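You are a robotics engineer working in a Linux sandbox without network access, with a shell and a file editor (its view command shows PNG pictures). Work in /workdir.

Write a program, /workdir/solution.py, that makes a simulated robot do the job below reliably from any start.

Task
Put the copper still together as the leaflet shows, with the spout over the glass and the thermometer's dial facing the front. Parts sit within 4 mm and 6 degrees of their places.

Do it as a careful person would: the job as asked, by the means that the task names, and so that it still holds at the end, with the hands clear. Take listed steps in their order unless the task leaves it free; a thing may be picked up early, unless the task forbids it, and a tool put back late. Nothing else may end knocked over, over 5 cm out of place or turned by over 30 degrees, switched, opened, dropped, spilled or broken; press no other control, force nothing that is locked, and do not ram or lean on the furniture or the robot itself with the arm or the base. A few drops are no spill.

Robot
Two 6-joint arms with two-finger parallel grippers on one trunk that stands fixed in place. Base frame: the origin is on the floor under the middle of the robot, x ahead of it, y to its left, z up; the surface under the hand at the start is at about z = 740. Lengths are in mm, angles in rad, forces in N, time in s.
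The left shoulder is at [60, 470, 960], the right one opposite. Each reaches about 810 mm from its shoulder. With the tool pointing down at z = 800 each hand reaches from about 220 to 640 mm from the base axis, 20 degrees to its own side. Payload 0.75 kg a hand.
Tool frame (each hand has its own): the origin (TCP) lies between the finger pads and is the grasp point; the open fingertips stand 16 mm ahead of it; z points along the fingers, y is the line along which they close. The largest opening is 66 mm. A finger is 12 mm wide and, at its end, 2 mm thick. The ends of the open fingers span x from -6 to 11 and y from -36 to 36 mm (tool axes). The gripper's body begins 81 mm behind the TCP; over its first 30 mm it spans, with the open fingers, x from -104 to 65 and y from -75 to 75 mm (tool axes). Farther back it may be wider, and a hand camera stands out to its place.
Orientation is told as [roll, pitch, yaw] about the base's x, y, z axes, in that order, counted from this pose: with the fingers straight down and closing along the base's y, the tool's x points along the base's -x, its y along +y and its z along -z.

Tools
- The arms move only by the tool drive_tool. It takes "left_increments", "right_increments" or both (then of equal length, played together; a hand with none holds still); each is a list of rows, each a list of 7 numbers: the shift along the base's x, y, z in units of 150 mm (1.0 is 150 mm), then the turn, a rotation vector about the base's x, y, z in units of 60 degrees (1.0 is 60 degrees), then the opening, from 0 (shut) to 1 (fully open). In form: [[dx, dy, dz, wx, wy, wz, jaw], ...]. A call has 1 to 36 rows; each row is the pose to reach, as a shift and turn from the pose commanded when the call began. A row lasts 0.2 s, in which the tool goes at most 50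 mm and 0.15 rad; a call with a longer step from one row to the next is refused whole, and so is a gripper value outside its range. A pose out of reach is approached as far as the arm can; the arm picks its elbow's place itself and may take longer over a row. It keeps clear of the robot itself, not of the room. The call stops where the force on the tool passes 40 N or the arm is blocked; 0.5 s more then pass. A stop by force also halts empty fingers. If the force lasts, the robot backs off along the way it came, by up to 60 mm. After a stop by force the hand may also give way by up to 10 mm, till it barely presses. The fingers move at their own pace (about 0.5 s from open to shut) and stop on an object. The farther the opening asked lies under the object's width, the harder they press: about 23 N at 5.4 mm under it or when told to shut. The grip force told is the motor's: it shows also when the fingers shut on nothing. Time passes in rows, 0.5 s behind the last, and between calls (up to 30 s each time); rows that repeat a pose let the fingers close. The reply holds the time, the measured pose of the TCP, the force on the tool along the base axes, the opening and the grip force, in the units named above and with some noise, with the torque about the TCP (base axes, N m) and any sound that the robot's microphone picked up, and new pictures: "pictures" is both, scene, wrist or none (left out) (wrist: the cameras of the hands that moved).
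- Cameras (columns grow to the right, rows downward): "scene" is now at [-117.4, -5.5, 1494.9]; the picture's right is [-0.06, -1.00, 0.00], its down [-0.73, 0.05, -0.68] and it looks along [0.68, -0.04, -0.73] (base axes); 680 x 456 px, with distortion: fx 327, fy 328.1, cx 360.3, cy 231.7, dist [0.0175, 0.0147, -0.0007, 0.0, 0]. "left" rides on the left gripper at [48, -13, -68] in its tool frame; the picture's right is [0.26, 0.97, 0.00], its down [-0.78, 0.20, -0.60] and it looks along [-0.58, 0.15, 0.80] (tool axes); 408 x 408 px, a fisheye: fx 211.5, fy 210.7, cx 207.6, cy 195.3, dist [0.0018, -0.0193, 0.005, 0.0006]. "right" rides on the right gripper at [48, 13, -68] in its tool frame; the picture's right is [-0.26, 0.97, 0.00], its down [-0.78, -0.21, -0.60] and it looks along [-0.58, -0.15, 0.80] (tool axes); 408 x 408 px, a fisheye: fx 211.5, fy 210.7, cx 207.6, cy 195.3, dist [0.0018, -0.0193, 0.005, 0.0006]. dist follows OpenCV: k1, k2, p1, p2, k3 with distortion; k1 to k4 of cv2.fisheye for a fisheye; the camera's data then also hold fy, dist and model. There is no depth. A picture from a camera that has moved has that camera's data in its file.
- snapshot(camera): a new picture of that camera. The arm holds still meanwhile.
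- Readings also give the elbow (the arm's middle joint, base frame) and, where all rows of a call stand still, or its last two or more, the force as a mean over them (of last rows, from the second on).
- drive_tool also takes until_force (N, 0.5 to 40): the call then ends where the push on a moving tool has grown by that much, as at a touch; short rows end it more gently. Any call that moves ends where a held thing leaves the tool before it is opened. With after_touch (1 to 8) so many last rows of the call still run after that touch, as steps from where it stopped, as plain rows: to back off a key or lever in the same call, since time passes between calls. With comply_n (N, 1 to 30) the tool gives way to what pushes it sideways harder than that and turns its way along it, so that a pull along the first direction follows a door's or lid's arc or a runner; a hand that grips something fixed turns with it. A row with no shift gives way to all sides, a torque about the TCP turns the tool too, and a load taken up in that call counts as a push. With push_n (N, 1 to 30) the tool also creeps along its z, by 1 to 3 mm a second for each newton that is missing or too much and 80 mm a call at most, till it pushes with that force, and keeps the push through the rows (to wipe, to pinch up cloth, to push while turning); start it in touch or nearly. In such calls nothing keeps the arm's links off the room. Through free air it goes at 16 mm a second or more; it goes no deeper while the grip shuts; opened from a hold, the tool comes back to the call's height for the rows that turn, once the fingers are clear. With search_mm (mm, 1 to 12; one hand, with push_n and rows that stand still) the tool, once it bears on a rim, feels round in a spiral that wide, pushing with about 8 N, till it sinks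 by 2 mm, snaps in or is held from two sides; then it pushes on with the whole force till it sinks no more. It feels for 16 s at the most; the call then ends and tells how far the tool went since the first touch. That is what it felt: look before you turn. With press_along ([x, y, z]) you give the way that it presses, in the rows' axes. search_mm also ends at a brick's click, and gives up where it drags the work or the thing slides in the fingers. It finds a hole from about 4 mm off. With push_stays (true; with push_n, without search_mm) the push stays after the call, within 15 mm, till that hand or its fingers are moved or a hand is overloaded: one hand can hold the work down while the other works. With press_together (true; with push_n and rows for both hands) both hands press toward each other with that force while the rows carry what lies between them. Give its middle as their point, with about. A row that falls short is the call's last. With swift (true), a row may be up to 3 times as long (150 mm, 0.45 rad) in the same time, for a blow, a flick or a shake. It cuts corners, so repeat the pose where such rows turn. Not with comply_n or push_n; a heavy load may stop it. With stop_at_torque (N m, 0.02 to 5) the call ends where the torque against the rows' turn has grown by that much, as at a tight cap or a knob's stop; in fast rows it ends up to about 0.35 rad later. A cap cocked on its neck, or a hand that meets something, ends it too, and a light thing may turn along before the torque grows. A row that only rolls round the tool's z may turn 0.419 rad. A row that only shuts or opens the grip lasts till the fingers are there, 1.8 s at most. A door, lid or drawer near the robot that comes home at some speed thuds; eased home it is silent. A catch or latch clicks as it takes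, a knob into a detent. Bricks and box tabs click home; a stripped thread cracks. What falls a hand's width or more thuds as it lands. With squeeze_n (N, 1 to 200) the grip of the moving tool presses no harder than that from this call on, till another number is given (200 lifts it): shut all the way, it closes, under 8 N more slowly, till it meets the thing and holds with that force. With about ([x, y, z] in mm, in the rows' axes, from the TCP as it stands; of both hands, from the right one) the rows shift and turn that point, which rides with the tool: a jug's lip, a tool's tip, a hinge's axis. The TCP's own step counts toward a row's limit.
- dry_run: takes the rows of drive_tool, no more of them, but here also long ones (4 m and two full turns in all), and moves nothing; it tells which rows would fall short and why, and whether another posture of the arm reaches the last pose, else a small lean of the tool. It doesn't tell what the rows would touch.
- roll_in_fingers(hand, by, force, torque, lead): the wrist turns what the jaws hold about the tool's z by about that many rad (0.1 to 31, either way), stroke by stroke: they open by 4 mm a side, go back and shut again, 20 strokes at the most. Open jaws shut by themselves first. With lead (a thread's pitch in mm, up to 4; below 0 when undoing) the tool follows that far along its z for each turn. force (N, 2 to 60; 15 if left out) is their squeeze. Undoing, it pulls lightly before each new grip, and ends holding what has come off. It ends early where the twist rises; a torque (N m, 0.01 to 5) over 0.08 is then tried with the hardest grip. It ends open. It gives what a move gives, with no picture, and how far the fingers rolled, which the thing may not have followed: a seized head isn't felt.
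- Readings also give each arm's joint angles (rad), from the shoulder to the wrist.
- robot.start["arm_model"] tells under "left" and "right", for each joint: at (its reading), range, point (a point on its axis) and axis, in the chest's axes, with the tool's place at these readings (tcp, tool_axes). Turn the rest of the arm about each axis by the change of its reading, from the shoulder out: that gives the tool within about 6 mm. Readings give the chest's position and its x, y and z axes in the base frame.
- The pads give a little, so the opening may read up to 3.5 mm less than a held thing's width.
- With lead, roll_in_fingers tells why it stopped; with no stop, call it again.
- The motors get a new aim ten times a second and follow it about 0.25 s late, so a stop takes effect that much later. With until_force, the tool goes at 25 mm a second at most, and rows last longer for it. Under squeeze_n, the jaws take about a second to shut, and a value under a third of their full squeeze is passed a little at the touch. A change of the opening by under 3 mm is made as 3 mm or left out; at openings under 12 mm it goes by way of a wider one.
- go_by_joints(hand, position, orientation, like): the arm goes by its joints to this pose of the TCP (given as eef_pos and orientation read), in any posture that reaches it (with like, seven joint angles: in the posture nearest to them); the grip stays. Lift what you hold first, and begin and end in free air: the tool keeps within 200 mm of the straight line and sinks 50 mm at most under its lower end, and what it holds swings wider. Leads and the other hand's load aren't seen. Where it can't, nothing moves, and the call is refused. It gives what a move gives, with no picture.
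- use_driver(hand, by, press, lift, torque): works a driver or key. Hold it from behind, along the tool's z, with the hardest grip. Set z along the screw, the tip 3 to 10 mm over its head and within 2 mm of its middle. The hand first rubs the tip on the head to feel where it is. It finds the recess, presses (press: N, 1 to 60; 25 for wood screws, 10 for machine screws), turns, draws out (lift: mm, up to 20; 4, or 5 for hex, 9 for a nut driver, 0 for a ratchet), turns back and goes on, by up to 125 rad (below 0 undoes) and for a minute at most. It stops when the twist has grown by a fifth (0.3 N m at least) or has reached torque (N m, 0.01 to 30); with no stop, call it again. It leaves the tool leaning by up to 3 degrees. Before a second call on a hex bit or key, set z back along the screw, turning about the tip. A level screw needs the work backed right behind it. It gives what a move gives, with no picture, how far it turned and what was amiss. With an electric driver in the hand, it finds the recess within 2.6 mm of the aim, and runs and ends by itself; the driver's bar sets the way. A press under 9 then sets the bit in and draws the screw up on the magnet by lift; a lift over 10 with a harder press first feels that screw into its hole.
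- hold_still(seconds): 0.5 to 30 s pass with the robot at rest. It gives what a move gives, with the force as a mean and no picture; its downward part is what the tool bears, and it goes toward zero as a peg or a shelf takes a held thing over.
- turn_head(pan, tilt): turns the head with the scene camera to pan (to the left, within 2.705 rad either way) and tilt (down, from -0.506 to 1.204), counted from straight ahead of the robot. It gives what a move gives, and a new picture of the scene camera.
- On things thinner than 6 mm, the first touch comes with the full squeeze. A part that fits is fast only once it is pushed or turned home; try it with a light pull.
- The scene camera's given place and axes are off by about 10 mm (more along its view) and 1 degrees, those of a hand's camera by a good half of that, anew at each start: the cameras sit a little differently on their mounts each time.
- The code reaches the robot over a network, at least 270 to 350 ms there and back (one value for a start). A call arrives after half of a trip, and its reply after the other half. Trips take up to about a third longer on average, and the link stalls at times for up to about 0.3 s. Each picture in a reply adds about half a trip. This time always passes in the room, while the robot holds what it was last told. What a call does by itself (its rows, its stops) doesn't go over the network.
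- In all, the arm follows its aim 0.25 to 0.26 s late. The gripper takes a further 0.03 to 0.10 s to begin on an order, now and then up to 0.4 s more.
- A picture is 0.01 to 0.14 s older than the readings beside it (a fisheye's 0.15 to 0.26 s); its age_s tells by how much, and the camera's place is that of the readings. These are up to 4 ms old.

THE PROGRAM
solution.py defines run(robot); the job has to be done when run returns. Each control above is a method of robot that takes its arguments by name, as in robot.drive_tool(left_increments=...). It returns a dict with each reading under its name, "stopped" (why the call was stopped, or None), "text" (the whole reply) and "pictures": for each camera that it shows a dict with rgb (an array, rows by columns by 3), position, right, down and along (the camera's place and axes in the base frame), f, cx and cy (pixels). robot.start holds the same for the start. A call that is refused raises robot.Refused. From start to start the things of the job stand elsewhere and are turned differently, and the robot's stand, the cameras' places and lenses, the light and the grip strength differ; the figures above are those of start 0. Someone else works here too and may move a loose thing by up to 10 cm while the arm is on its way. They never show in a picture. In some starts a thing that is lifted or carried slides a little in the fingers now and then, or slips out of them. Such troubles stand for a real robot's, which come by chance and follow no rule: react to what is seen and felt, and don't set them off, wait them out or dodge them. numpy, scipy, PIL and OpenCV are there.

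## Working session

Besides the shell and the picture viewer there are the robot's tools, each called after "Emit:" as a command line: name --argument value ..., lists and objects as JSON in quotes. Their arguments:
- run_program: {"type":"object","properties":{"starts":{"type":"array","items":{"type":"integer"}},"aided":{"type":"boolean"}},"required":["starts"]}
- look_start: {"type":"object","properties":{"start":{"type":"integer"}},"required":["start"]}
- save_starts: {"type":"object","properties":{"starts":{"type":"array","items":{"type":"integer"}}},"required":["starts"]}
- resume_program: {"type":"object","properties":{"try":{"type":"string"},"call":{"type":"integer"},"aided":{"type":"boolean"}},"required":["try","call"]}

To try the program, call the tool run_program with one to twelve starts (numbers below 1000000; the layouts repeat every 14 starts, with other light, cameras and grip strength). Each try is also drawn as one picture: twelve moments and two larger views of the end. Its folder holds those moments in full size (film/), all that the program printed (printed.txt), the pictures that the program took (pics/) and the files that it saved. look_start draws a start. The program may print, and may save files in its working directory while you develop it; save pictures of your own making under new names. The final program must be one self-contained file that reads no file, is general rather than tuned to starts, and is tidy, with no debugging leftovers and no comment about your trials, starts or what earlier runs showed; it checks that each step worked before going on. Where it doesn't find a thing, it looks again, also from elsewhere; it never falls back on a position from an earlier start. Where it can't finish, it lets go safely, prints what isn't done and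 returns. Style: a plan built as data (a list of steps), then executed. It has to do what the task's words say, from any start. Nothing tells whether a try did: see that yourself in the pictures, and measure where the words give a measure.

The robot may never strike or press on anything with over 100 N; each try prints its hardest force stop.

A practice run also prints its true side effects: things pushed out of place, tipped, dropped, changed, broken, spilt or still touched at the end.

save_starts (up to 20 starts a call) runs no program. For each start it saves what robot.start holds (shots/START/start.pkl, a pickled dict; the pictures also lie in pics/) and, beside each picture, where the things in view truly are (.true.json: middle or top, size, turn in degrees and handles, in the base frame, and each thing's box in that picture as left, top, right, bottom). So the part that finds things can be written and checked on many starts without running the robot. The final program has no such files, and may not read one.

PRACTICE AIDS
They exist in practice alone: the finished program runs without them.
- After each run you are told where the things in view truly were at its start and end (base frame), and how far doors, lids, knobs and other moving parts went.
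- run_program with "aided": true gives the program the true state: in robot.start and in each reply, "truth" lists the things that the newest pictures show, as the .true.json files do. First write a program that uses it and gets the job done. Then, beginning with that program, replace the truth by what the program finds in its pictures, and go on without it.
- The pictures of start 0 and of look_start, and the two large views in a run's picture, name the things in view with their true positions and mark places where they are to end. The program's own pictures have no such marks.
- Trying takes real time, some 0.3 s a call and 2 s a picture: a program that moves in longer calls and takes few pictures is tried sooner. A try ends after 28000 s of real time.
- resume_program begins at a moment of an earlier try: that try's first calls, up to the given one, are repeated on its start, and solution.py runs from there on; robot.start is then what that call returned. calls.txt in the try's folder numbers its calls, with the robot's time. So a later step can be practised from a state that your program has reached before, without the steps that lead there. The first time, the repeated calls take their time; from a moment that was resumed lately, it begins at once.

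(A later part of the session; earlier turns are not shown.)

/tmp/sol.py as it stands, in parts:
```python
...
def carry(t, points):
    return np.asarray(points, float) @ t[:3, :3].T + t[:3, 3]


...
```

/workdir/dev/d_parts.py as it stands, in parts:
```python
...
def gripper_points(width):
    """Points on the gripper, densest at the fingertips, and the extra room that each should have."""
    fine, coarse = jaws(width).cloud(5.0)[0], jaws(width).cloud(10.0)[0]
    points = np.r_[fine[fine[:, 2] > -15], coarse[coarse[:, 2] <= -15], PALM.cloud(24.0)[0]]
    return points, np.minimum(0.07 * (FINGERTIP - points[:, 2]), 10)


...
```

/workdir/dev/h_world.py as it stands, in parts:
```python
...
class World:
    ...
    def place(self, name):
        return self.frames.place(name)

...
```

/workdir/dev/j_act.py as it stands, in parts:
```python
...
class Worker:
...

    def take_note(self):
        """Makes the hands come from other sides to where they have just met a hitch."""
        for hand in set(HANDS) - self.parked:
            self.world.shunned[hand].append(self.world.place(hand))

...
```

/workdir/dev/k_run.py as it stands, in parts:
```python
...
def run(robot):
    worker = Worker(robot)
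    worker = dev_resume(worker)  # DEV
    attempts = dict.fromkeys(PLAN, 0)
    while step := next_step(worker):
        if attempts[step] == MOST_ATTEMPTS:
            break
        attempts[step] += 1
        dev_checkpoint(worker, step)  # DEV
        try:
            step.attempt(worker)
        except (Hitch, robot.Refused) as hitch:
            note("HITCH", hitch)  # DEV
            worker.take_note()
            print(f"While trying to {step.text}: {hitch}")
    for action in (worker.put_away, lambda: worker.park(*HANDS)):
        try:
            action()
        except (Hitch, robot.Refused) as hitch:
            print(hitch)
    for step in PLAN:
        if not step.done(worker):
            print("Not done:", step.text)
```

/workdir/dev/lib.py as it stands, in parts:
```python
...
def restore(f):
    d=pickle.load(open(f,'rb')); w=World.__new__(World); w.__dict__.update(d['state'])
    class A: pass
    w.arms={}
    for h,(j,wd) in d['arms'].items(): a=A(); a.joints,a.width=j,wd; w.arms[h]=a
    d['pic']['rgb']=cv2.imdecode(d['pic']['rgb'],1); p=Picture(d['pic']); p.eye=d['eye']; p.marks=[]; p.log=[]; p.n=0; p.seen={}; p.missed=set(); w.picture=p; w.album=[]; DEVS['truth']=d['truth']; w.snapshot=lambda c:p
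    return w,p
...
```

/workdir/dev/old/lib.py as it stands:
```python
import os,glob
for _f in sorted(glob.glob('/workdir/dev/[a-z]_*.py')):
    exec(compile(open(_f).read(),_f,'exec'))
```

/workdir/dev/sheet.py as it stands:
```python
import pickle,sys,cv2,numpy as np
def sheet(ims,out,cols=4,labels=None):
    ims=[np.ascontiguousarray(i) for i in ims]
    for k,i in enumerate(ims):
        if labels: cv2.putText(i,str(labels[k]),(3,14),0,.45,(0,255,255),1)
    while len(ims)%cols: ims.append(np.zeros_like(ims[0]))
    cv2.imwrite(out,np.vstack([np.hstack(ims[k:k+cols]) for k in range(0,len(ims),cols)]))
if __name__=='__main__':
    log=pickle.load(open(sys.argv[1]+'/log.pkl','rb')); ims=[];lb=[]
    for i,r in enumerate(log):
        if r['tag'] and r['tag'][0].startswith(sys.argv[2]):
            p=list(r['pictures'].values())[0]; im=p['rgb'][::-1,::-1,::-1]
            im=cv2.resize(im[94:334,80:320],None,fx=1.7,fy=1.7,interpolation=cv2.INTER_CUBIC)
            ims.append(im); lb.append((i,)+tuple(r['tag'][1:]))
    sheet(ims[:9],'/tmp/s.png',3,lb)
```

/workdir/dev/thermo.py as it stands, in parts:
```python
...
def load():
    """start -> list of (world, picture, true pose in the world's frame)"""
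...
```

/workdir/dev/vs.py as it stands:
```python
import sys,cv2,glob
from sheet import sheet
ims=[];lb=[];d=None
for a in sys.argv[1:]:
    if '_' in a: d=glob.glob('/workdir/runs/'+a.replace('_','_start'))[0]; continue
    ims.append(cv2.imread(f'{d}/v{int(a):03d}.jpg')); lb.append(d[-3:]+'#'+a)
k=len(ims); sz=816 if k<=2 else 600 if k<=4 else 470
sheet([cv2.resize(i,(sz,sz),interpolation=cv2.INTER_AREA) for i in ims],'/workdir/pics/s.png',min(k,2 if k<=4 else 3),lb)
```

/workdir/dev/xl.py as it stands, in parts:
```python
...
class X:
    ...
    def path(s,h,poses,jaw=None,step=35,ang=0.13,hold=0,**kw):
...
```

```bash
cd /workdir/runs; grep -n -i "stop\|force" 023_start96/calls.txt | head; grep -n "STEP\|HITCH\|plan\|SOUND\|END\|check" 023_start96/out.txt | cut -c1-170
```

```text
1:STEP c0 t0 find the base and the parts unsure: ['base', 'pot', 'bucket', 'head', 'holder', 'burner', 'glass', 'trivet', 'pipe', 'thermometer']
9:STEP c23 t57 put the burner in its place unsure: ['base', 'pot', 'bucket', 'head', 'holder', 'burner', 'glass', 'trivet', 'pipe', 'thermometer']
71:  check burner 387.6 -16.2 mm tilt 0.0 turn -0.0 
72:  plan burner: left cost 0.9 of 0.9 (direct 0.9) width 47.9 swivel 0 tilt 8
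92:  check trivet 324.9 -8.2 mm tilt 0.1 turn -35.2 
93:STEP c124 t387 put the trivet in its place unsure: []
94:  check trivet 324.9 -8.2 mm tilt 0.1 turn -35.2 
95:  plan trivet: left cost 0.0 of 0.0 (direct 0.0) width 3.8 swivel 0 tilt 0
113:  check pot 243.1 -58.4 mm tilt 0.1 turn 44.8 
114:STEP c143 t422 put the pot in its place unsure: []
115:  check pot 243.1 -58.4 mm tilt 0.1 turn 44.8 
116:  plan pot: left cost 0.1 of 0.1 (direct 0.1) width 52.6 swivel 0 tilt 8
142:  check head 513.0 -134.4 mm tilt 0.1 turn -0.0 
143:STEP c171 t470 put the head in its place unsure: []
144:  check head 513.0 -134.4 mm tilt 0.1 turn -0.0 
145:  plan head: left cost 1.5 of 1.5 (direct 1.5) width 21 swivel 0 tilt 16
165:  check glass 163.5 -15.9 mm tilt 0.2 turn -0.0 
166:STEP c193 t516 put the glass in its place unsure: []
167:  check glass 163.5 -15.9 mm tilt 0.2 turn -0.0 
168:  plan glass: right cost 0.0 of 0.0 (direct 0.0) width 39.0 swivel 0 tilt 0
186:  check bucket 343.8 -72.6 mm tilt 0.1 turn -3.0 
187:STEP c213 t570 put the bucket in its place unsure: []
188:  check bucket 343.8 -72.6 mm tilt 0.1 turn -3.0 
189:  plan bucket: right cost 0.9 of 0.9 (direct 0.9) width 21.2 swivel 0 tilt 32
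210:  check pipe 266.7 -152.3 mm tilt 0.0 turn -32.3 
211:STEP c234 t608 put the pipe in its place unsure: []
212:  check pipe 266.7 -152.3 mm tilt 0.0 turn -32.3 
213:  plan pipe: right cost 1.2 of 1.2 (direct 1.2) width 13.3 swivel 0 tilt 16
233:  check thermometer 380.6 -254.2 mm tilt 90.1 turn 14.7 
234:  check lean apart 381.12 
235:STEP c255 t645 put the thermometer in its place unsure: []
236:  check thermometer 380.6 -254.2 mm tilt 90.1 turn 14.7 
237:  plan thermometer: right cost 16.4 of 16.4 (direct inf) width 33.4 swivel 0 tilt 12
263:STEP c276 t700 put the thermometer in its place unsure: []
264:  check thermometer 288.6 -254.2 mm tilt 89.5 turn -91.3 
265:  plan thermometer: right cost 7.1 of 7.1 (direct 7.1) width 33.4 swivel 0 tilt 28
283:HITCH the fingers missed the thermometer
284:STEP c292 t735 put the thermometer in its place unsure: ['thermometer']
298:  check thermometer 290.2 -253.6 mm tilt 92.5 turn -91.5 
299:  plan thermometer: right cost 8.2 of 8.2 (direct 8.2) width 33.4 swivel 0 tilt 22
332:STEP c323 t813 put the thermometer in its place unsure: ['thermometer']
338:  check thermometer 0.6 -0.5 mm tilt 1.1 turn 1.3 
339:STEP c332 t845 check the whole still unsure: []
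345:  check burner 1.1 0.0 mm tilt 0.2 turn 0.0 
346:  check trivet 0.8 -0.2 mm tilt 0.1 turn -0.2 
347:  check pot 0.6 -0.0 mm tilt 0.4 turn 0.5 
348:  check head 0.3 0.3 mm tilt 0.1 turn 0.0 
349:  check glass 0.9 0.3 mm tilt 0.4 turn 0.0 
350:  check bucket 1.1 0.0 mm tilt 0.2 turn -0.2 
351:  check pipe 0.6 0.3 mm tilt 0.6 turn 0.7 
352:  check thermometer 0.7 -0.4 mm tilt 1.2 turn 1.4 
353:  check lean apart 0.84 
354:END clock 864.0 real 1068 cpu 147
```

```bash
cd /workdir/runs; sed -n 263,300p 023_start96/out.txt | cut -c1-200; python - <<'EOF'
import pickle
raw,fol=pickle.load(open('023_start96/raw.pkl','rb'))
for c,k,kw,r in raw:
    if r.get('stopped'): print(c,k,r['stopped'],r.get('right_contact_force'),r.get('left_contact_force'), r.get('right_eef_pos'))
for c,k,kw,r in raw:
    if 276<c<293: print(c,k,r.get('right_contact_force'),r.get('right_eef_pos'),r.get('right_orientation'),r.get('right_width'))
EOF
```

```text
STEP c276 t700 put the thermometer in its place unsure: []
  check thermometer 288.6 -254.2 mm tilt 89.5 turn -91.3 
  plan thermometer: right cost 7.1 of 7.1 (direct 7.1) width 33.4 swivel 0 tilt 28
      dial marks 0.134 size 0.74 side -1.0 odds 16.5 
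   #112 c280 r righ 0.71/0.5 base 0.75/0.6 ther 0.68/1.0v9 thermometer -
    approach 28: off 50.4 mm 0.8 deg [ -1.8  -0.2 -50.4]
      dial marks 0.165 size 1.44 side -1.0 odds 18.0 
   #113 c282 r righ 0.74/0.4 ther 0.74/0.6v8 base 0.71/0.2 thermometer -
    approach 0: off 27.5 mm 1.0 deg [ -0.2   0.8 -27.5]
      dial marks 0.198 size 2.08 side -1.0 odds 19.5 
   #114 c284 r righ 0.78/0.4 ther 0.71/1.2v11 base 0.69/0.1 thermometer -
    approach 0: off 5.3 mm 0.7 deg [-1.2  0.5 -5.1]
      dial marks 0.195 size 2.08 side -1.0 odds 21.0 
   #115 c286 r righ 0.78/0.3 ther 0.69/1.0v11 base 0.70/0.3 thermometer -
    approach 0: off 5.3 mm 0.7 deg [-1.1  0.5 -5.1]
      dial marks 0.199 size 2.07 side -1.0 odds 22.5 
   #116 c288 r righ 0.78/0.4 ther 0.70/1.0v9 base 0.69/0.2 thermometer -
    approach 0: off 5.4 mm 0.6 deg [-0.7  0.5 -5.3]
STOP right stopped in row 1 (right hand): the force on the tool passed its limit at 72 N (the readings are from after the stop); the commanded pose is now the measured one []
    closed: width 40.3 of 33.4, grip off [ 1.8 -0.  -4.6 -0.6  0.3  1. ]
HITCH the fingers missed the thermometer
STEP c292 t735 put the thermometer in its place unsure: ['thermometer']
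      jump thermometer 0.40 1.1 -> 0.73 [ 5.1  4.4 -0.8 -2.  -1.   2.6]
      dial marks 0.166 size 0.85 side -1.0 odds 24.0 
   #117 c295 r righ 0.71/1.1 hold 0.80/0.8 base 0.71/0.2 ther 0.73/1.8v10 thermometer -
      poll 1 views 71/58 -
    confirm thermometer: seen True moved 6.7 3.4 settled False -
      dial marks 0.157 size 0.89 side -1.0 odds 25.5 
   #118 c297 r righ 0.82/1.4 base 0.73/0.3 buck 0.63/0.8~v0 pot 0.61/0.6v8 ther 0.62/1.8v9 triv 0.72/0.6 PIPE! 0.00/0.0 glas 0.69/0.4 head 0.66/0.3 hold 0.33/0.6~ thermometer -
      poll 2 views 113/93 -
    confirm thermometer: seen True moved 2.4 3.5 settled False -
      dial marks 0.037 size 0.68 side -1.0 odds 24.5 
   #119 c299 r righ 0.77/1.1 base 0.74/0.9 ther 0.59/2.8v1 triv 0.57/0.4 thermometer -
      poll 3 views 139/122 -
    confirm thermometer: seen True moved 1.6 3.7 settled True -
  check thermometer 290.2 -253.6 mm tilt 92.5 turn -91.5 
  plan thermometer: right cost 8.2 of 8.2 (direct 8.2) width 33.4 swivel 0 tilt 22
      dial marks 0.123 size 0.61 side -1.0 odds 26.0 
290 drive_tool stopped in row 1 (right hand): the force on the tool passed its limit at 72 N (the readings are from after the stop); the commanded pose is now the measured one [2.1, 3.9, 7.5] [-0.1, -0.2, 1.1] [339.5, -366.4, 756.1]
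277 drive_tool [-5.7, -0.3, -0.7] [352.7, -394.5, 882.2] [0.03, 0.403, -0.796] 42.6
278 drive_tool [2.3, -0.1, 2.2] [359.1, -398.3, 820.6] [-0.014, 0.456, -1.044] 42.6
279 drive_tool [-0.3, 0.5, 1.4] [358.8, -397.4, 819.4] [-0.014, 0.463, -1.042] 48.7
280 snapshot None None None None
281 drive_tool [3.4, 0.1, 2.8] [346.6, -375.7, 775.3] [0.0, 0.464, -1.04] 48.7
282 snapshot None None None None
283 drive_tool [3.6, -8.1, 24.4] [341.9, -367.7, 755.3] [0.024, 0.459, -1.03] 49.3
284 snapshot None None None None
285 drive_tool [1.5, -12.9, 35.2] [341.9, -367.7, 755.7] [0.04, 0.452, -1.023] 49.8
286 snapshot None None None None
287 drive_tool [0.7, -11.8, 34.4] [341.5, -367.7, 756.0] [0.052, 0.45, -1.017] 49.8
288 snapshot None None None None
289 drive_tool [0.3, -13.1, 35.8] [341.3, -367.8, 756.3] [0.066, 0.447, -1.014] 49.8
290 drive_tool [2.1, 3.9, 7.5] [339.5, -366.4, 756.1] [0.066, 0.456, -1.026] 40.3
291 drive_tool [0.4, 0.6, 1.1] [339.2, -367.7, 756.5] [0.061, 0.454, -1.026] 49.0
292 drive_tool [-1.9, 0.3, -3.8] [345.3, -385.9, 791.4] [0.066, 0.445, -1.009] 49.0
```

```bash
cd /workdir/dev; cat e_arm.py
```

```text
# ---------------------------------------------------------------- arms

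SHOULDER = {"left": np.array([60.0, 470.0, 960.0]), "right": np.array([60.0, -470.0, 960.0])}
JOINTS = (((0, 0, 0), 2), ((0, 0, 0), 1), ((60, 0, 300), 1), ((0, 0, 300), 2), ((0, 0, 0), 1), ((0, 0, 0), 2))
UPPER_ARM, CRANK, FOREARM, WRIST_TO_TCP = np.hypot(60, 300), np.arctan2(60, 300), 300.0, 199.7
LIMB_RADIUS = 48.0
JOINT_LOW = np.array([-2.2, -0.9, 0.42, -1.95, 0.19, -3.0])
JOINT_HIGH = np.array([2.2, 1.215, 2.7, 1.95, 2.15, 3.0])
JOINT_PLAY = np.array([3.1, 21.4, 8.3, 3.2, 5.6, 3.5]) * 1e-3  # how far friction keeps a joint behind its aim
JOINT_SAG = np.array([0, 16, 17, 35, 21, 0]) * 1e-6  # how far weight bends it for each mm of the hand's lever
JOINT_NOISE = np.array([1.0, 2.2, 3.5, 1.8, 2.5, 2.0]) * 1e-3  # scatter of where it comes to rest
JOINT_STEP = np.array([0.6, 2, 1, 1, 1, 1]) * 1e-3  # smaller moves don't count as a change of direction
FINGERS_DOWN = np.diag([-1.0, 1.0, -1.0])


def link(k, angles):
    offset, axis = JOINTS[k]
    t, (a, b) = np.zeros((*np.shape(angles), 4, 4)) + pose(offset), (2, 0) if axis == 1 else (0, 1)
    t[..., a, a] = t[..., b, b] = np.cos(angles)
    t[..., b, a], t[..., a, b] = np.sin(angles), -np.sin(angles)
    return t


def tool_at(hand, joints):
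    t = pose(SHOULDER[hand])
    for k in range(6):
        t = t @ link(k, joints[..., k])
    return t @ pose((0, 0, WRIST_TO_TCP))


def limbs_at(hand, joints):
    """Points along the middle of the arm, from halfway up to the elbow out to the wrist."""
    upper = pose(SHOULDER[hand]) @ link(0, joints[:, 0]) @ link(1, joints[:, 1])
    return np.concatenate([carry_all(upper, np.linspace((30, 0, 150), JOINTS[2][0], 4)),
                           carry_all(upper @ link(2, joints[:, 2]), np.linspace((0, 0, 40), JOINTS[3][0], 7))], 1)


def joints_for(hand, tools):
    """Joint angles for one or many tool poses; the elbow is straight where a pose is out of reach."""
    x, y, z = np.moveaxis(tools[..., :3, 3] - WRIST_TO_TCP * tools[..., :3, 2] - SHOULDER[hand], -1, 0)
    cos = np.clip((x * x + y * y + z * z - UPPER_ARM ** 2 - FOREARM ** 2) / (2 * UPPER_ARM * FOREARM), -1, 1)
    bend, waist = np.arccos(cos), np.arctan2(y, x)
    lean = np.arctan2(np.hypot(x, y), z) - np.arctan2(FOREARM * np.sin(bend), UPPER_ARM + FOREARM * cos)
    c, s, cp, sp = np.cos(waist), np.sin(waist), np.cos(lean + bend), np.sin(lean + bend)
    forearm = np.stack([c * cp, s * cp, -sp, -s, c, 0 * c, c * sp, s * sp, cp], -1).reshape(*c.shape, 3, 3)
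    m = forearm @ tools[..., :3, :3]
    return np.stack([waist, lean - CRANK, bend + CRANK, np.arctan2(m[..., 1, 2], m[..., 0, 2]),
                     np.arccos(np.clip(m[..., 2, 2], -1, 1)), np.arctan2(m[..., 2, 1], -m[..., 2, 0])], -1)


def strain(joints, margin=0.0):
    """Grows as joints come near their ends, and is infinite within the margin of them."""
    room = np.minimum(joints - JOINT_LOW, JOINT_HIGH - joints)
    cost = np.sum(np.maximum(1 - room / (0.3, 0.12, 0.4, 0.6, 0.35, 0.3), 0) ** 2, -1)
    return np.where(room.min(-1) > margin, cost, np.inf)


def stray(a, b):
    """How one or many poses `b` differ from `a`: the shift in the base's axes and the turn in the tool's."""
    return np.concatenate([b[..., :3, 3] - a[:3, 3], rot_log(a[:3, :3].T @ b[..., :3, :3])], -1)


def jacobian(hand, joints):
    return stray(tool_at(hand, joints), tool_at(hand, joints + 1e-4 * np.eye(6))).T / 1e-4


class Arm:
    """Drives one arm along joint paths, making up for the lag that friction and weight give each joint."""

    def __init__(self, robot, hand):
        self.robot, self.hand, self.opening = robot, hand, MAX_OPENING
        self.read(robot.start)
        self.play, self.sides = JOINT_PLAY.copy(), np.zeros(6)
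        self.aim = tool_at(hand, self.aim_for(self.joints))
        self.doubt = np.diag(np.r_[np.zeros(6), 0.12 * JOINT_PLAY] ** 2)  # covariance of the aim and of each joint's play
        self.doubt[:6, :6] = variance(4, 1)

    def read(self, reply):
        roll, pitch, yaw = reply[f"{self.hand}_orientation"]
        self.tool = pose(reply[f"{self.hand}_eef_pos"], rot_z(yaw) @ rot_y(pitch) @ rot_x(roll) @ FINGERS_DOWN)
        self.joints, self.width = joints_for(self.hand, self.tool), reply[f"{self.hand}_width"]
        self.overstretched = reply[f"{self.hand}_joint angles"][3] < CRANK
        self.reply = reply  # DEV

    def aim_for(self, joints):
        """What the joints have to be told so as to come to rest at these angles."""
        levers = -jacobian(self.hand, joints)[2]
        lag = self.sides * self.play - JOINT_SAG * levers
        lag[1] += 16e-6 * self.sides[1] * (levers[1] - 500) - 0.0147 * np.sin(joints[1] + CRANK) - 0.0076
        return joints + lag

    def forget_aim(self):
        self.aim = self.tool
        self.doubt[:6, :6] += variance(12, 2)

    def follow(self, path, speed=30.0, free=True, **options):
        """Goes through the joint angles of `path` at `speed` mm a row; tells whether nothing stopped it."""
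        if self.overstretched:
            self.bend_elbow()
        start, aims, paces = self.joints, [joints_for(self.hand, self.aim)], []
        for last, joints in zip([start, *path], path):
            self.sides = np.where(np.abs(joints - last) > JOINT_STEP, np.sign(joints - last), self.sides)
            aims += [self.aim_for(last), self.aim_for(joints)]
            paces += [40.0, speed]
        rows = [row for a, b, pace in zip(aims, aims[1:], paces) for row in self.rows_between(a, b, pace)]
        done = self.drive([*rows, tool_at(self.hand, aims[-1])], **options)
        dev_follow(self, start, path, aims, None, done, free)  # DEV
        if done and free:
            self.learn(self.joints - start, path[-1] - last)
        return done

    def rows_between(self, a, b, pace):
        marks = tool_at(self.hand, np.linspace(a, b, 7))
        far, turn = 6 * np.max([gap(*pair) for pair in zip(marks, marks[1:])], 0)
        count = np.ceil(max(far / pace, max(turn, np.abs(b - a).max()) / min(pace / 200, 0.13)) - 0.03)
        return tool_at(self.hand, np.linspace(a, b, int(count) + 1)[1:])

    def drive(self, rows, **options):
        while rows:
            turns = [gap(self.aim, row)[1] for row in rows[:36]]
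            count = next((k for k, turn in enumerate(turns) if turn > 2.8), len(turns))
            steps = [[*map(float, (row[:3, 3] - self.aim[:3, 3]) / 150),
                      *map(float, rot_log(row[:3, :3] @ self.aim[:3, :3].T) / (60 * DEG)),
                      float(self.opening / MAX_OPENING)] for row in rows[:count]]
            reply = self.robot.drive_tool(**{f"{self.hand}_increments": steps}, **options)
            self.read(reply)
            self.aim, rows = rows[count - 1], rows[count:]
            if reply["stopped"] or "out of reach" in reply["text"]:
                note("STOP", self.hand, reply["stopped"], [t for t in reply["text"].split("\n") if "reach" in t])  # DEV
                self.forget_aim()
                return False
        return True

    def learn(self, way, last_leg):
        """Corrects the tracked aim and each joint's play from where the joints came to rest."""
        far = np.abs(way).max()
        sliding = np.where(far > 0.3, np.abs(last_leg) > 0.02, way * self.sides > 0.003)
        noise = np.where(sliding, JOINT_NOISE * (1 + min(far, 0.5)), self.play)
        lever = jacobian(self.hand, self.joints)
        rows = np.c_[np.eye(6), -lever * self.sides * sliding]
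        self.doubt[:6, :6] += variance(0.2 + min(far, 1), 0.03 + 0.1 * min(far, 1))
        gain = self.doubt @ rows.T @ np.linalg.inv(rows @ self.doubt @ rows.T + lever * noise ** 2 @ lever.T + variance(0.5, 0.17))
        step = gain @ stray(self.aim, tool_at(self.hand, self.aim_for(self.joints)))
        self.doubt -= gain @ rows @ self.doubt
        self.aim = pose(self.aim[:3, 3] + step[:3], self.aim[:3, :3] @ rot_exp(step[3:6]))
        self.play = np.clip(self.play + step[6:], 0.4 * JOINT_PLAY, 1.6 * JOINT_PLAY)

    def bend_elbow(self):
        """Brings the elbow back when it has swung through straight."""
        roll, pitch, yaw = Rotation.from_matrix(self.tool[:3, :3] @ FINGERS_DOWN).as_euler("xyz")
        self.read(self.robot.go_by_joints(hand=self.hand, position=self.tool[:3, 3].tolist(), orientation=[roll, pitch, yaw],
                                          like=np.insert(self.joints, 2, 0).tolist()))
        self.forget_aim()

    def set_jaws(self, opening, squeeze=FULL_SQUEEZE):
        self.opening = np.clip(opening, 0, MAX_OPENING)
        self.drive([self.aim] * 2, squeeze_n=squeeze)
        self.doubt[2, 2] += 1.5 ** 2
```

```bash
cd /workdir/dev; sed -i 's/def take_note(self)/def shun_poses(self)/; s/worker.take_note()/worker.shun_poses()/' j_act.py k_run.py; python vs.py 023_96 113 114 116 117; python - <<'EOF'
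from lib import *
for n in (112,113,114,115,116,117):
    w,p=restore(f'../runs/023_start96/w{n:03d}.pkl'); 
    g=w.place('right'); pts,pad=gripper_points(49.0)
    P=carry(g,pts)
    print(n,'gripper',g[:3,3],'lowest',(P[:,2]-pad).min().round(1),'thermo',w.place('thermometer')[:3,3],'base z',w.place('base')[:3,3],'holder',w.place('holder')[:3,3])
print(FINGERTIP,TABLE_Z,FINGERS_AT)
EOF
```

```text
112 gripper [ 365.5 -387.2  828.2] lowest 810.9 thermo [ 343.4 -348.1  746. ] base z [ 398.1 -107.3  740.3] holder [ 596.3 -240.6  740.4]
113 gripper [ 353.6 -365.4  784.2] lowest 767.2 thermo [ 343.3 -348.   745.9] base z [ 398.1 -107.6  740.3] holder [ 596.4 -240.7  740.4]
114 gripper [ 348.9 -357.5  764.1] lowest 746.8 thermo [ 343.3 -348.   745.9] base z [ 398.1 -107.6  740.3] holder [ 596.3 -240.7  740.4]
115 gripper [ 348.5 -357.4  764.1] lowest 746.5 thermo [ 343.4 -348.   746. ] base z [ 398.1 -107.6  740.3] holder [ 596.3 -240.7  740.4]
116 gripper [ 348.2 -357.1  764.6] lowest 746.7 thermo [ 343.4 -348.   746. ] base z [ 398.1 -107.6  740.3] holder [ 596.3 -240.7  740.4]
117 gripper [ 349.4 -345.1  820. ] lowest 803.3 thermo [ 343.4 -348.   746. ] base z [ 398.1 -107.6  740.3] holder [ 596.3 -240.7  740.4]
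16.0 740.0 [2.5 0.  0. ]
```

View /workdir/pics/s.png

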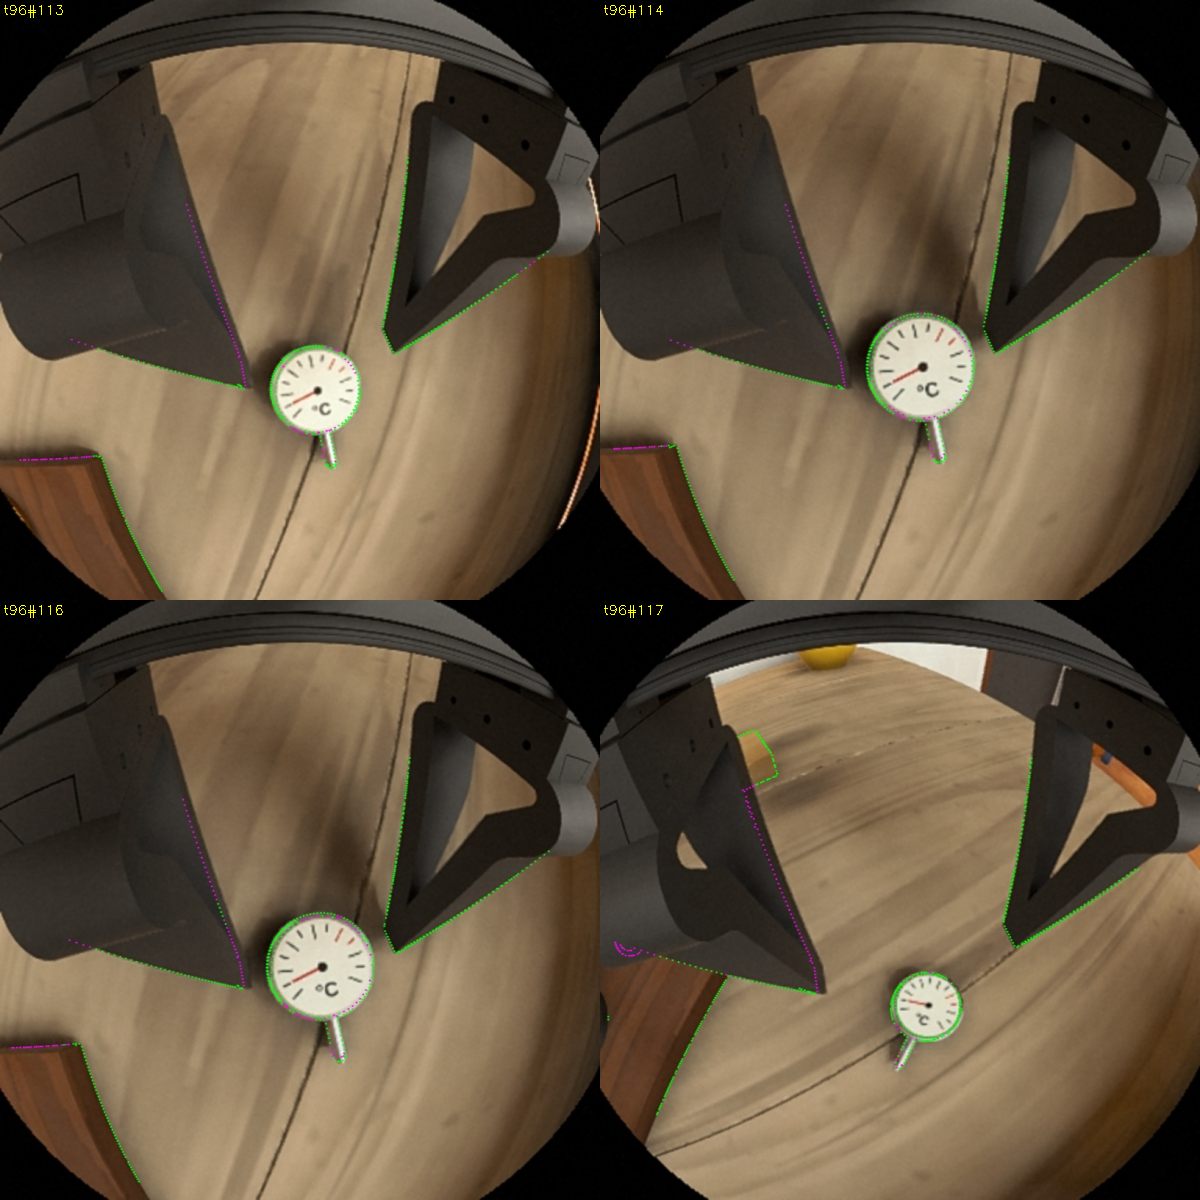

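```bash
cd /workdir/dev; cat d_parts.py
```

```text
# ---------------------------------------------------------------- the gripper

FINGERTIP, MAX_OPENING = 16.0, 66.0
TAKING, LEAVING = 16.0, 8.0  # how much wider than a part the jaws are opened
FULL_SQUEEZE, LIGHT_SQUEEZE = 200, 3
FINGERS_AT = np.array([2.5, 0.0, 0.0])  # the gripper's frame, midway along the fingertips' width, from the TCP
LENS_AT = np.array([45.5, 0.0, -68.0])
PALM = Shape(box("robot", (-106, 63), (-75, 75), (-125, -81)), box("robot", (-60, 45), (-45, 45), (-230, -125)),
             box("robot", (40, 68), (-30, 30), (-81, -72)))
PLATFORM = Shape(box("robot", (-100, 170), (-560, 560), (TABLE_Z, 880)))


@functools.lru_cache(32)
def jaws(width):
    """The two fingers in the gripper's frame."""
    blade = [(-5.3, 0, 16), (5.3, 0, 16), (-8.5, 2, 16), (4.4, 2, 16),
             (-31, 6.9, -58), (26.4, 6.9, -58), (-19, 31.3, -58), (20.2, 31.3, -58)]
    root = [(x, y, z) for x, z in ((15, -44), (28, -55), (28, -62), (22, -80), (-12, -80), (-12, -50)) for y in (0, 26)]
    pieces = []
    for side, (corners, sharp_from) in itertools.product((1, -1), ((blade, -38), (root, 0))):
        piece = block("robot", (np.array(corners) + (0, width / 2, 0)) * (1, side, 1))
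        piece.creases = piece.creases[piece.creases[:, 0, 2] > sharp_from]
        pieces.append(piece)
    return Shape(*pieces)


@functools.lru_cache(32)
def gripper_points(width):
    """Points on the gripper, densest at the fingertips, and the extra room that each should have."""
    fine, coarse = jaws(width).cloud(5.0)[0], jaws(width).cloud(10.0)[0]
    points = np.r_[fine[fine[:, 2] > -15], coarse[coarse[:, 2] <= -15], PALM.cloud(24.0)[0]]
    return points, np.minimum(0.07 * (FINGERTIP - points[:, 2]), 10)


def opening_for(width, slack):
    return np.minimum(np.round(width) + slack, MAX_OPENING)


def pinches(centre, axis, width, closing, beyond=7.0, drawback=0.0, step=8):
    """Grips that close along `closing`, lean by every angle to `axis` and reach that far beyond `centre`."""
    grips = []
    for side, lean in itertools.product((1, -1), np.arange(0, 360, step) * DEG):
        y = side * unit(closing)
        z = rot_exp(lean * y) @ -unit(axis)
        grips.append((pose(np.array(centre) + (beyond - FINGERTIP) * z, np.c_[np.cross(y, z), y, z]), width, drawback))
    return grips


def bar_pinches(centre, axis, width, beyond=7.0, drawback=0.0):
    closings = [rot_exp(a * unit(axis)) @ (0, 1, 0) for a in np.arange(0, 180, 10) * DEG]
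    return [grip for closing in closings for grip in pinches(centre, axis, width, closing, beyond, drawback)]


# ---------------------------------------------------------------- the kit

ROUND = 36
LEG_ANGLES = np.array([90, 210, 330]) * DEG
PIN_X = 70.15


class Part:
    """A thing's shape, its symmetry about its own z, its grips, the other sides that it can rest on,
    the points on or under it that the hand's camera should see while it is held, how far closing fingers may turn it,
    and, if it is all but round, the axis of that and the side from which its turn shows best."""

    def __init__(self, pieces, symmetry=1, pinches=(), downs=(), marks=(), swivel=0, axis=None, telltale=None):
        self.shape, self.symmetry, self.pinches, self.marks = Shape(*pieces), symmetry, pinches, np.array(marks, float)
        self.swivels, self.axis, self.telltale = np.unique([-swivel, 0, swivel]) * DEG, axis, telltale
        self.cloud, self.paint = self.shape.cloud(np.clip(self.shape.radius / 22, 1.5, 3.5))
        self.coarse = self.cloud[thin_out(self.cloud, np.clip(self.shape.radius / 8, 4, 10))]
        self.rests = [self.resting(down) for down in ((0, 0, -1), *downs)]

    def grips(self):
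        """Poses of the gripper in the part's frame that leave it room, with their widths and drawbacks."""
        places, widths, drawbacks = (np.array(column) for column in zip(*self.pinches))
        room = np.full(len(places), FAR)
        for width in np.unique(widths):
            some = widths == width
            for opening in (opening_for(width, LEAVING), opening_for(width, TAKING)):
                points, pad = gripper_points(opening)
                room[some] = np.minimum(room[some], (self.shape.distance(carry_all(places[some], points)) - pad / 2).min(1))
        places, widths, drawbacks = places[room > 1.2], widths[room > 1.2], drawbacks[room > 1.2]
        return places, widths, drawbacks, np.array([self.hidden(place, width) for place, width in zip(places, widths)])

    def hidden(self, grip, width):
        """The share of the marks that the camera can't see in this grip."""
        if not len(self.marks):
            return 0.0
        eye = carry(grip, LENS_AT)
        rays = unit(self.marks - eye)
        depth = cast_all([(self.shape, np.eye(4)), (jaws(round(width)), grip)], eye, rays)[0]
        return np.mean((depth < np.linalg.norm(self.marks - eye, axis=1) - 10) | (rays @ unit(grip[:3, 3] - eye) < 0.62))

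    def likest(self, place, other):
        """The pose that looks the same as `place` and is turned most like `other`."""
        turn = place[:3, :3].T @ other[:3, :3]
        spin = np.arctan2(turn[1, 0] - turn[0, 1], turn[0, 0] + turn[1, 1])
        return place @ pose(rot=rot_z(spin if self.symmetry == ROUND else spin - wrap(spin, 2 * np.pi / self.symmetry)))

    def turns(self, place, step):
        """The turns about the vertical, that many degrees apart, that make the part look different."""
        return np.arange(0, 360 / (self.symmetry if place[2, 2] > 0.95 else 1), step) * DEG

    def tumbles(self):
        """The part on the table as it may lean on something after a fall: with every side down, but not balanced on its top."""
        spins = lambda tilt: np.linspace(0, 2 * np.pi / self.symmetry, int(16 * np.sin(tilt) / self.symmetry) + 1, False)
        places = [self.resting(around(spin, np.sin(tilt), -np.cos(tilt))) for tilt in np.arange(0, 181, 20) * DEG for spin in spins(tilt)]
        height = lambda place: carry(place, self.cloud)[:, 2].mean()
        return [place for place in places if place[2, 2] > -0.85 or height(place) < height(places[0])]

    def resting(self, down):
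        rot = turn_onto(down, -UP)
        return pose((0, 0, TABLE_Z - np.min(self.shape.faces @ rot[2])), rot)


def wall_pinches(radius, z, width, angles, beyond, drawback=0.0):
    return [grip for a in angles for grip in pinches(around(a, radius, z), UP, width, around(a), beyond, drawback)]


def make_base():
    holes = [lathe(("pit", (0, 16.2), (5, 16.3)), ("pit", (0, 16.4))).at(pose(around(a, 53.2) - (85, 0, 0)))
             for a in LEG_ANGLES]
    pedestal = lathe(("iron", (0, 16.3), (23.9, 16.3)), ("iron", (23.9, 17)), ("iron", (7.7, 32.5)),
                     ("iron", (7.7, 68.7)), ("iron", (44.8, 68.7)), ("iron", (44.8, 79.3)),
                     ("iron", (41.3, 79.3)), ("iron", (41.3, 73)), ("iron", (0, 73)))
    return Part([box("walnut", (-165.1, 165.1), (-72.1, 72.1), (0, 16.3)), *holes, pedestal.at(pose((55.1, 0, 0))),
                 hoop("brass", 27.2, 3.2, (-85, 0, 19)), hoop("brass", 19.8, 3.2, (131.3, 0, 19))])


def make_burner():
    body = lathe(("brass", (0, 0), (23.95, 0)), ("brass", (23.95, 16.7)), ("brass", (5.4, 25.1)),
                 ("brass", (5.4, 29.9)), ("brass", (3.2, 29.9)), ("steel", (3.2, 34)), ("steel", (0, 34)))
    grips = bar_pinches((0, 0, 13), UP, 47.9, 4.5) + bar_pinches((0, 0, 17), UP, 47.9, 5.5, 1.5)
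    return Part([body], ROUND, grips + bar_pinches((0, 0, 31), UP, 12.0, 2.0, 5.0), [(1, 0, 0)])


def make_trivet():
    band = lathe(("iron", (46.3, 42), (50.1, 42)), ("iron", (50.1, 57.6)), ("iron", (46.3, 57.6)),
                 ("iron", (46.3, 42)), ("iron", (46.4, 42)))
    legs = [rod("iron", 3.55, 0, 54.5).at(pose(around(a, 53.4))) for a in LEG_ANGLES]
    angles = (LEG_ANGLES[:, None] + np.arange(24, 97, 12) * DEG).ravel()
    grips = wall_pinches(48.2, 51, 3.8, angles, 7.0) + wall_pinches(48.2, 47, 3.8, angles, 4.0, 2.0)
    grips += [grip for a in LEG_ANGLES for grip in pinches(around(a, 53.4, 24), UP, 7.1, around(a + 90 * DEG), 6.0, 4.0)]
    return Part([band, *legs], 3, grips, [(0, -0.95, -0.29)])


def make_pot():
    body = lathe(("copper", (0, 0), (36.5, 0)),
                 ("copper", (53.3, 6.7), (60.85, 32), (57.15, 50), (42.4, 64.9), (26.5, 70.5)),
                 ("copper", (26.5, 87.6)), ("copper", (23.2, 87.6)), ("hollow", (23.2, 60)), ("hollow", (0, 60)))
    loop = rounded([(50, -18.2, 45.15), (78.85, -18.2, 58.35), (78.85, 18.2, 58.35), (50, 18.2, 45.15)], 14.7)
    handles = [tube("brass", 2.75, loop, (-13.2, 0, 28.85)).at(pose(rot=rot_z(a))) for a in (0, np.pi)]
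    return Part([body, *handles], 2, bar_pinches((0, 0, 81), UP, 52.6, 6), axis=2, telltale=(0, 0, 1))


def make_head():
    body = lathe(("copper", (0, 0), (21.1, 0)), ("copper", (21.1, 18.9)),
                 ("copper", (38.4, 20), (44.1, 30), (37.2, 42), (20, 52), (11.7, 60.3)))
    return Part([body, socket(10.5, 6.45, 60.3, 77.9)], ROUND, bar_pinches((0, 0, 70), UP, 21), [(0.76, 0, -0.65)],
                [around(a, 60, -45) for a in np.arange(0, 360, 30) * DEG])


def make_glass():
    body = lathe(("glass", (0, 0), (16.5, 0)), ("glass", (19.7, 46)), ("glass", (18.2, 46)),
                 ("glass", (15, 5)), ("glass", (0, 5)))
    grips = bar_pinches((0, 0, 39), UP, 39) + wall_pinches(17.2, 48, 7.0, np.arange(0, 360, 10) * DEG, 6.3, 2.0)
    return Part([body, hoop("cobalt", 18.8, 2.8, (0, 0, 47.1))], ROUND, grips)


def make_bucket():
    body = lathe(("copper", (0, 0), (39.3, 0)), ("copper", (40.5, 82.3)), ("copper", (36.7, 82.3)),
                 ("hollow", (36.7, 50)), ("hollow", (0, 50)))
    spout = tube("copper", 3.4, rounded([(36, 0, 16.1), (72.3, 0, 14.7), (77.9, 0, 3.1)], 5))
    return Part([body, hoop("copper", 38.8, 3.7, (0, 0, 82.3)), socket(10.65, 6.35, 82.2, 103.6), spout],
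                1, bar_pinches((0, 0, 95), UP, 21.2) + bar_pinches((0, 0, 101), UP, 21.2, 6.0, 4.0),
                marks=[(55, 0, 16), (72, 0, 15)], axis=2, telltale=(0.6, 0, 0.8))


def make_pipe():
    neck = [(-70.2, 54), (-70.1, 64), (-65, 73), (-53, 75.6), (-40, 74.6), (-10, 68.3), (20, 60.4), (48, 51.7),
            (61.1, 45.6), (68.9, 36), (70.2, 26), (70.2, 17.7)]
    ends = [lathe(round_end("brass", 5.45, z - 0.8), ("brass", (5.45, z + 12.4)), ("brass", (8.9, z + 12.4)),
                  ("brass", (8.9, z + 18.1)), ("brass", (0, z + 18.1))).at(pose((x, 0, 0)))
            for x, z in ((PIN_X, 0), (-PIN_X, 36.2))]
    grips = bar_pinches((-3, 0, 66.5), unit((1, 0, -0.255)), 11.9, 9) + bar_pinches((-40, 0, 89), UP, 13.3, 3.5, 1.0)
    grips += pinches((-3, 0, 66.5), (0, 1, 0), 11.9, (0.25, 0, 0.97), 3.5, 3.0) + pinches((-40, 0, 89), UP, 13.3, (1, 0, 0), 0.5, 3.0)
    return Part([tube("copper", 5.95, [(x, 0, z) for x, z in neck]), *ends, socket(6.65, 2.85, 72, 95.4).at(pose((-40, 0, 0)))],
                1, grips, [(0, 1, 0), (0, -1, 0)], [(PIN_X, 0, 14), (-PIN_X, 0, 50)])


def make_thermometer():
    bevel = [(17.2, 2), (17.2, 4.9), (16.85, 5.75), (16, 6.1)]
    case = lathe(("steel", (0, -6.1), (16, -6.1)), ("chrome", *((r, -z) for r, z in bevel[-2::-1]), *bevel), ("steel", (0, 6.1)))
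    stem = lathe(round_end("chrome", 2.1, -34), ("chrome", (2.1, -16)), ("chrome", (0, -16)))
    grips = pinches((0, 0, 0), UP, 11.4, (0, 1, 0), 5) + pinches((0, 0, 0), UP, 11.4, (0, 1, 0), -5, 1.0, 4)
    for a, beyond in itertools.product(np.arange(-60, 61, 15) * DEG, (2.0, 0.3)):
        grips += pinches((0, 0, 0), (0, 1, 0), 33.4, (np.cos(a), 0, np.sin(a)), beyond, 0.9 + a * a - 0.3 * beyond)
    return Part([case.at(pose(rot=rot_x(90 * DEG))), stem], 2, grips,
                [(0, 1, 0), (0, -1, 0), (0.89, 0, -0.46), (-0.89, 0, -0.46)], [(0, 0, z) for z in (-33, -29, -25)], 14, axis=1)


def make_holder():
    return Part([box("pine", (-117.6, 117.6), (-32, 32), (0, 23.5)), box("pine", (-113.9, -81.9), (-16, 16), (23.5, 59.5))])


def make_leaflet():
    return Part([block("paper", [(x + d, y, z) for x, z in ((0, 0), (120, 270)) for y in (-210, 210) for d in (0, 3)])])


KIT = {"leaflet": make_leaflet(), "base": make_base(), "pot": make_pot(), "bucket": make_bucket(), "head": make_head(),
       "holder": make_holder(), "burner": make_burner(), "glass": make_glass(), "trivet": make_trivet(),
       "pipe": make_pipe(), "thermometer": make_thermometer()}
```

```bash
cd /workdir/dev; sed -n 300,338p ../runs/023_start96/out.txt | cut -c1-180; cat > t51.py <<'EOF'
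# force and model clearance at the last look before each closing
from lib import *
import sys,re
for r in sorted(sum([glob.glob('../runs/'+a) for a in sys.argv[1:]],[])):
    if not os.path.exists(r+'/raw.pkl'): continue
    raw=dict((c,(k,kw,x)) for c,k,kw,x in pickle.load(open(r+'/raw.pkl','rb'))[0]); last=None; na=0
    for l in open(r+'/out.txt'):
        m=re.match(r'\s+#(\d+) c(\d+) (\w)',l)
        if m: last=m
        m2=re.match(r'\s+plan (twist )?(\w+):',l)
        if m2: name=m2.group(2); na=0
        if 'approach 0' in l: ap=l.strip(); na+=1
        if 'closed: width' in l:
            n,c=int(last.group(1)),int(last.group(2)); hand='left' if last.group(3)=='l' else 'right'
            F=raw[c-1][2].get(f'{hand}_contact_force'); F2=raw[c+1][2].get(f'{hand}_contact_force')
            if name!='thermometer' and np.linalg.norm(F)<16 and np.linalg.norm(F2)<20: continue
            w,p=restore(f'{r}/w{n:03d}.pkl'); g=w.place(hand); pts,pad=gripper_points(float(round(w.arms[hand].width)))
            print(r[8:],n,name[:5],na,'low %.1f'%(carry(g,pts)[:,2].min()-TABLE_Z),'est-read %.1f'%(g[2,3]-raw[c-1][2][f'{hand}_eef_pos'][2]),F,F2,ap[12:])
EOF
python t51.py '019*' '021*' '022*' '023*' | awk '$6<25 || $3!="therm"' | cut -c1-170
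```

```text
      dial marks 0.123 size 0.61 side -1.0 odds 26.0 
   #120 c302 r righ 0.85/0.4 base 0.82/0.4 buck 0.47/0.1v3 pot 0.38/0.1~v0 ther 0.62/0.6v6 glas 0.76/0.4 thermometer -
    approach 28: off 51.3 mm 0.6 deg [  0.3   2.1 -51.3]
      dial marks 0.140 size 1.10 side -1.0 odds 27.5 
   #121 c304 r righ 0.86/0.5 base 0.75/0.5 ther 0.71/1.2v10 thermometer -
    approach 0: off 27.8 mm 0.9 deg [ -0.4   1.4 -27.8]
      dial marks 0.160 size 1.50 side -1.0 odds 29.0 
   #122 c306 r righ 0.87/0.5 base 0.76/0.6 ther 0.68/0.7v8 pot 0.38/0.3~v0 head 0.50/0.1 thermometer -
    approach 0: off 2.3 mm 0.6 deg [ 0.8  0.8 -2. ]
    closed: width 32.8 of 33.4, grip off [ 0.6 -0.  -1.7 -0.6 -0.   0.3]
      dial marks 0.169 size 1.46 side -1.0 odds 30.5 
   #123 c309 r ther 0.78/2.2v8 base 0.68/0.5 thermometer -
  to base [-55.   0. 280.] 0
      dial marks 0.189 size 1.46 side -1.0 odds 32.0 
   #124 c311 r ther 0.72/0.5v10 base 0.93/0.4 pipe 0.79/1.0 pot 0.38/0.7~v-7 HEAD! 0.29/0.3 thermometer -
      dial marks 0.187 size 1.46 side -1.0 odds 33.5 
   #125 c313 r ther 0.69/0.4v6 pipe 0.78/0.7 base 0.93/0.6 pot 0.39/0.4~v-6 HEAD! 0.09/0.2 thermometer -
    to 19 [0. 0. 0.] off [ 0.  -0.4 16.2] [-0.9, 1.3, 2.6] 
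      dial marks 0.189 size 1.46 side -1.0 odds 35.0 
   #126 c315 r ther 0.69/0.5v0 pipe 0.70/0.7 base 0.98/0.3 pot 0.38/0.5~v-6 HEAD! 0.16/0.4 thermometer -
    to 7 [0. 0. 0.] off [-0.4 -0.2  4.4] [0.7, 0.0, 3.0] 
      dial marks 0.196 size 1.43 side -1.0 odds 36.5 
   #127 c317 r ther 0.69/0.8v0 pipe 0.64/0.5 base 0.99/0.2 pot 0.45/0.6~v-3 HEAD! 0.15/0.5 thermometer -
    to -3.0 [0. 0. 0.] off [ 0.2 -0.6 -0.5] [0.0, 0.8, 6.7] 
      dial marks 0.191 size 1.44 side -1.0 odds 38.0 
   #128 c320 r ther 0.69/1.5v0 pipe 0.72/0.6 base 0.98/0.3 pot 0.49/0.8~v2 HEAD! 0.25/0.9 thermometer -
    to -1.0 0.0 off [-0.2  0.2 -1.5] [-0.3, 3.5, 4.1] 
    ease 0.26 -1.5 
    opened 
      dial marks 0.172 size 0.95 side -1.0 odds 39.5 
   #129 c323 r righ 0.75/0.4 base 0.79/0.4 pipe 0.76/0.3 pot 0.54/0.1v7 buck 0.56/0.6~v0 head 0.37/0.3 ther 0.75/0.9v0 thermometer -
    released 
STEP c323 t813 put the thermometer in its place unsure: ['thermometer']
   #130 c328 l left 0.78/0.3 pipe 0.58/0.4 base 0.71/0.3 hold 0.71/0.3 buck 0.66/0.3~v0 pot 0.40/0.2~v-1 ther 0.72/0.6v0 HEAD! 0.32/0.3 thermometer -
    confirm thermometer: seen True moved 1.1 1.1 settled True -
      dial marks 0.138 size 0.71 side -1.0 odds 41.0 
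   #131 c332 r righ 0.74/1.2 pipe 0.79/0.6 base 0.66/0.5 buck 0.76/0.3v3 pot 0.65/0.5v24 hold 0.81/0.3 head 0.49/0.2 ther 0.76/0.5v0 thermometer -
    confirm thermometer: seen True moved 0.3 0.8 settled True -
  check thermometer 0.6 -0.5 mm tilt 1.1 turn 1.3 
019_start56 147 therm 2 low 17.2 est-read -7.8 [-11.8, -2.4, 4.0] [-11.5, -2.5, 3.3] off 1.7 mm 0.3 deg [ 0.7 -0.4 -1.5]
019_start59 99 therm 2 low 12.0 est-read 0.3 [2.1, -1.0, 1.9] [6.9, -0.9, 8.9] off 2.3 mm 0.3 deg [-2.2 -0.8 -0.5]
019_start65 108 therm 2 low 3.5 est-read 0.5 [-7.5, 0.4, 2.3] [-9.3, 1.9, 2.5] off 1.7 mm 0.6 deg [ 0.6  1.4 -0.7]
019_start68 107 therm 3 low 5.6 est-read -0.1 [6.7, 1.3, 1.0] [-6.5, -2.0, 1.3] off 1.9 mm 0.4 deg [ 1.6  1.  -0.1]
019_start68 142 therm 4 low 1.2 est-read 3.0 [-14.2, -6.0, 12.7] [-13.2, -6.4, 12.9] off 7.7 mm 1.4 deg [ 3.   0.2 -7. ]
021_start74 95 therm 4 low 7.0 est-read 0.7 [6.8, 0.4, -3.0] [6.3, -0.8, -2.0] off 3.1 mm 0.3 deg [ 0.7 -1.6 -2.6]
021_start76 99 therm 2 low 17.6 est-read -2.6 [-14.1, -0.3, 2.6] [-12.9, -1.8, 2.6] off 1.1 mm 0.8 deg [ 0.7 -0.1 -0.9]
021_start76 106 therm 2 low 19.0 est-read -2.8 [-14.7, -0.5, 3.2] [-3.3, 0.0, 2.1] off 1.1 mm 0.4 deg [-0.7  0.  -0.8]
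021_start77 154 therm 3 low 4.9 est-read 2.6 [8.5, -2.4, -3.9] [6.3, -1.0, 0.2] off 2.4 mm 0.3 deg [ 1.9  1.3 -0.8]
021_start78 125 therm 2 low 2.8 est-read 5.0 [2.4, 1.4, 2.2] [-2.1, 0.4, 5.9] off 1.4 mm 0.5 deg [0.4 1.3 0.3]
021_start80 114 therm 3 low 3.1 est-read 4.7 [12.2, -0.6, -3.3] [8.6, -1.2, 0.1] off 2.4 mm 0.3 deg [ 1.7 -1.6 -0.2]
021_start81 129 therm 2 low 10.2 est-read 0.3 [2.4, 0.8, 2.3] [5.4, 2.5, 7.5] off 1.5 mm 0.5 deg [ 1.3 -0.6  0.2]
022_start87 122 therm 2 low 11.8 est-read 1.1 [2.3, -0.4, 1.8] [0.0, -1.0, 6.2] off 0.7 mm 0.3 deg [0.  0.1 0.7]
022_start88 100 therm 2 low 3.5 est-read 0.2 [-3.0, -0.2, 1.4] [12.5, -2.4, 8.4] off 2.4 mm 0.3 deg [-1.1 -1.6  1.4]
022_start90 103 therm 2 low 17.2 est-read -2.3 [-15.5, -0.5, 2.7] [-3.1, -0.6, 1.9] off 0.8 mm 0.2 deg [0.8 0.3 0.1]
022_start91 93 therm 2 low 3.9 est-read 2.8 [-7.8, 1.5, 2.6] [-5.0, 2.2, 1.7] off 1.1 mm 0.4 deg [-0.6  0.5 -0.7]
022_start93 108 therm 2 low 2.0 est-read -0.4 [-9.9, 1.3, 3.5] [-10.3, 1.5, 1.6] off 1.4 mm 0.6 deg [ 0.1 -1.1  0.9]
022_start93 126 therm 2 low 1.5 est-read -1.4 [-3.7, 3.1, 2.4] [-1.9, 1.2, 3.2] off 1.1 mm 0.4 deg [-0.  -1.1  0.2]
023_start94 104 therm 2 low 2.7 est-read 8.8 [-11.7, -0.2, 3.0] [-1.0, -0.5, 0.3] off 1.3 mm 0.5 deg [-0.8  0.1  1. ]
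023_start95 41 trive 3 low 42.5 est-read 1.0 [13.4, -8.9, -2.4] [9.6, -6.9, -0.1] off 1.7 mm 0.2 deg [0.9 1.4 0.4]
023_start95 94 therm 2 low 9.8 est-read 0.3 [1.8, 0.9, 2.7] [4.0, 2.6, 8.5] off 2.0 mm 0.4 deg [ 1.9 -0.1  0.1]
023_start96 106 therm 2 low 6.0 est-read 5.4 [-14.6, -4.4, 4.6] [-5.1, -1.4, 2.1] off 2.2 mm 0.4 deg [ 0.9  1.2 -1.6]
023_start96 116 therm 4 low 6.6 est-read 8.6 [0.7, -11.8, 34.4] [0.3, -13.1, 35.8] off 5.4 mm 0.6 deg [-0.7  0.5 -5.3]
023_start96 122 therm 2 low 4.1 est-read 3.2 [4.6, -4.2, 14.5] [-2.0, -9.1, 17.2] off 2.3 mm 0.6 deg [ 0.8  0.8 -2. ]
```

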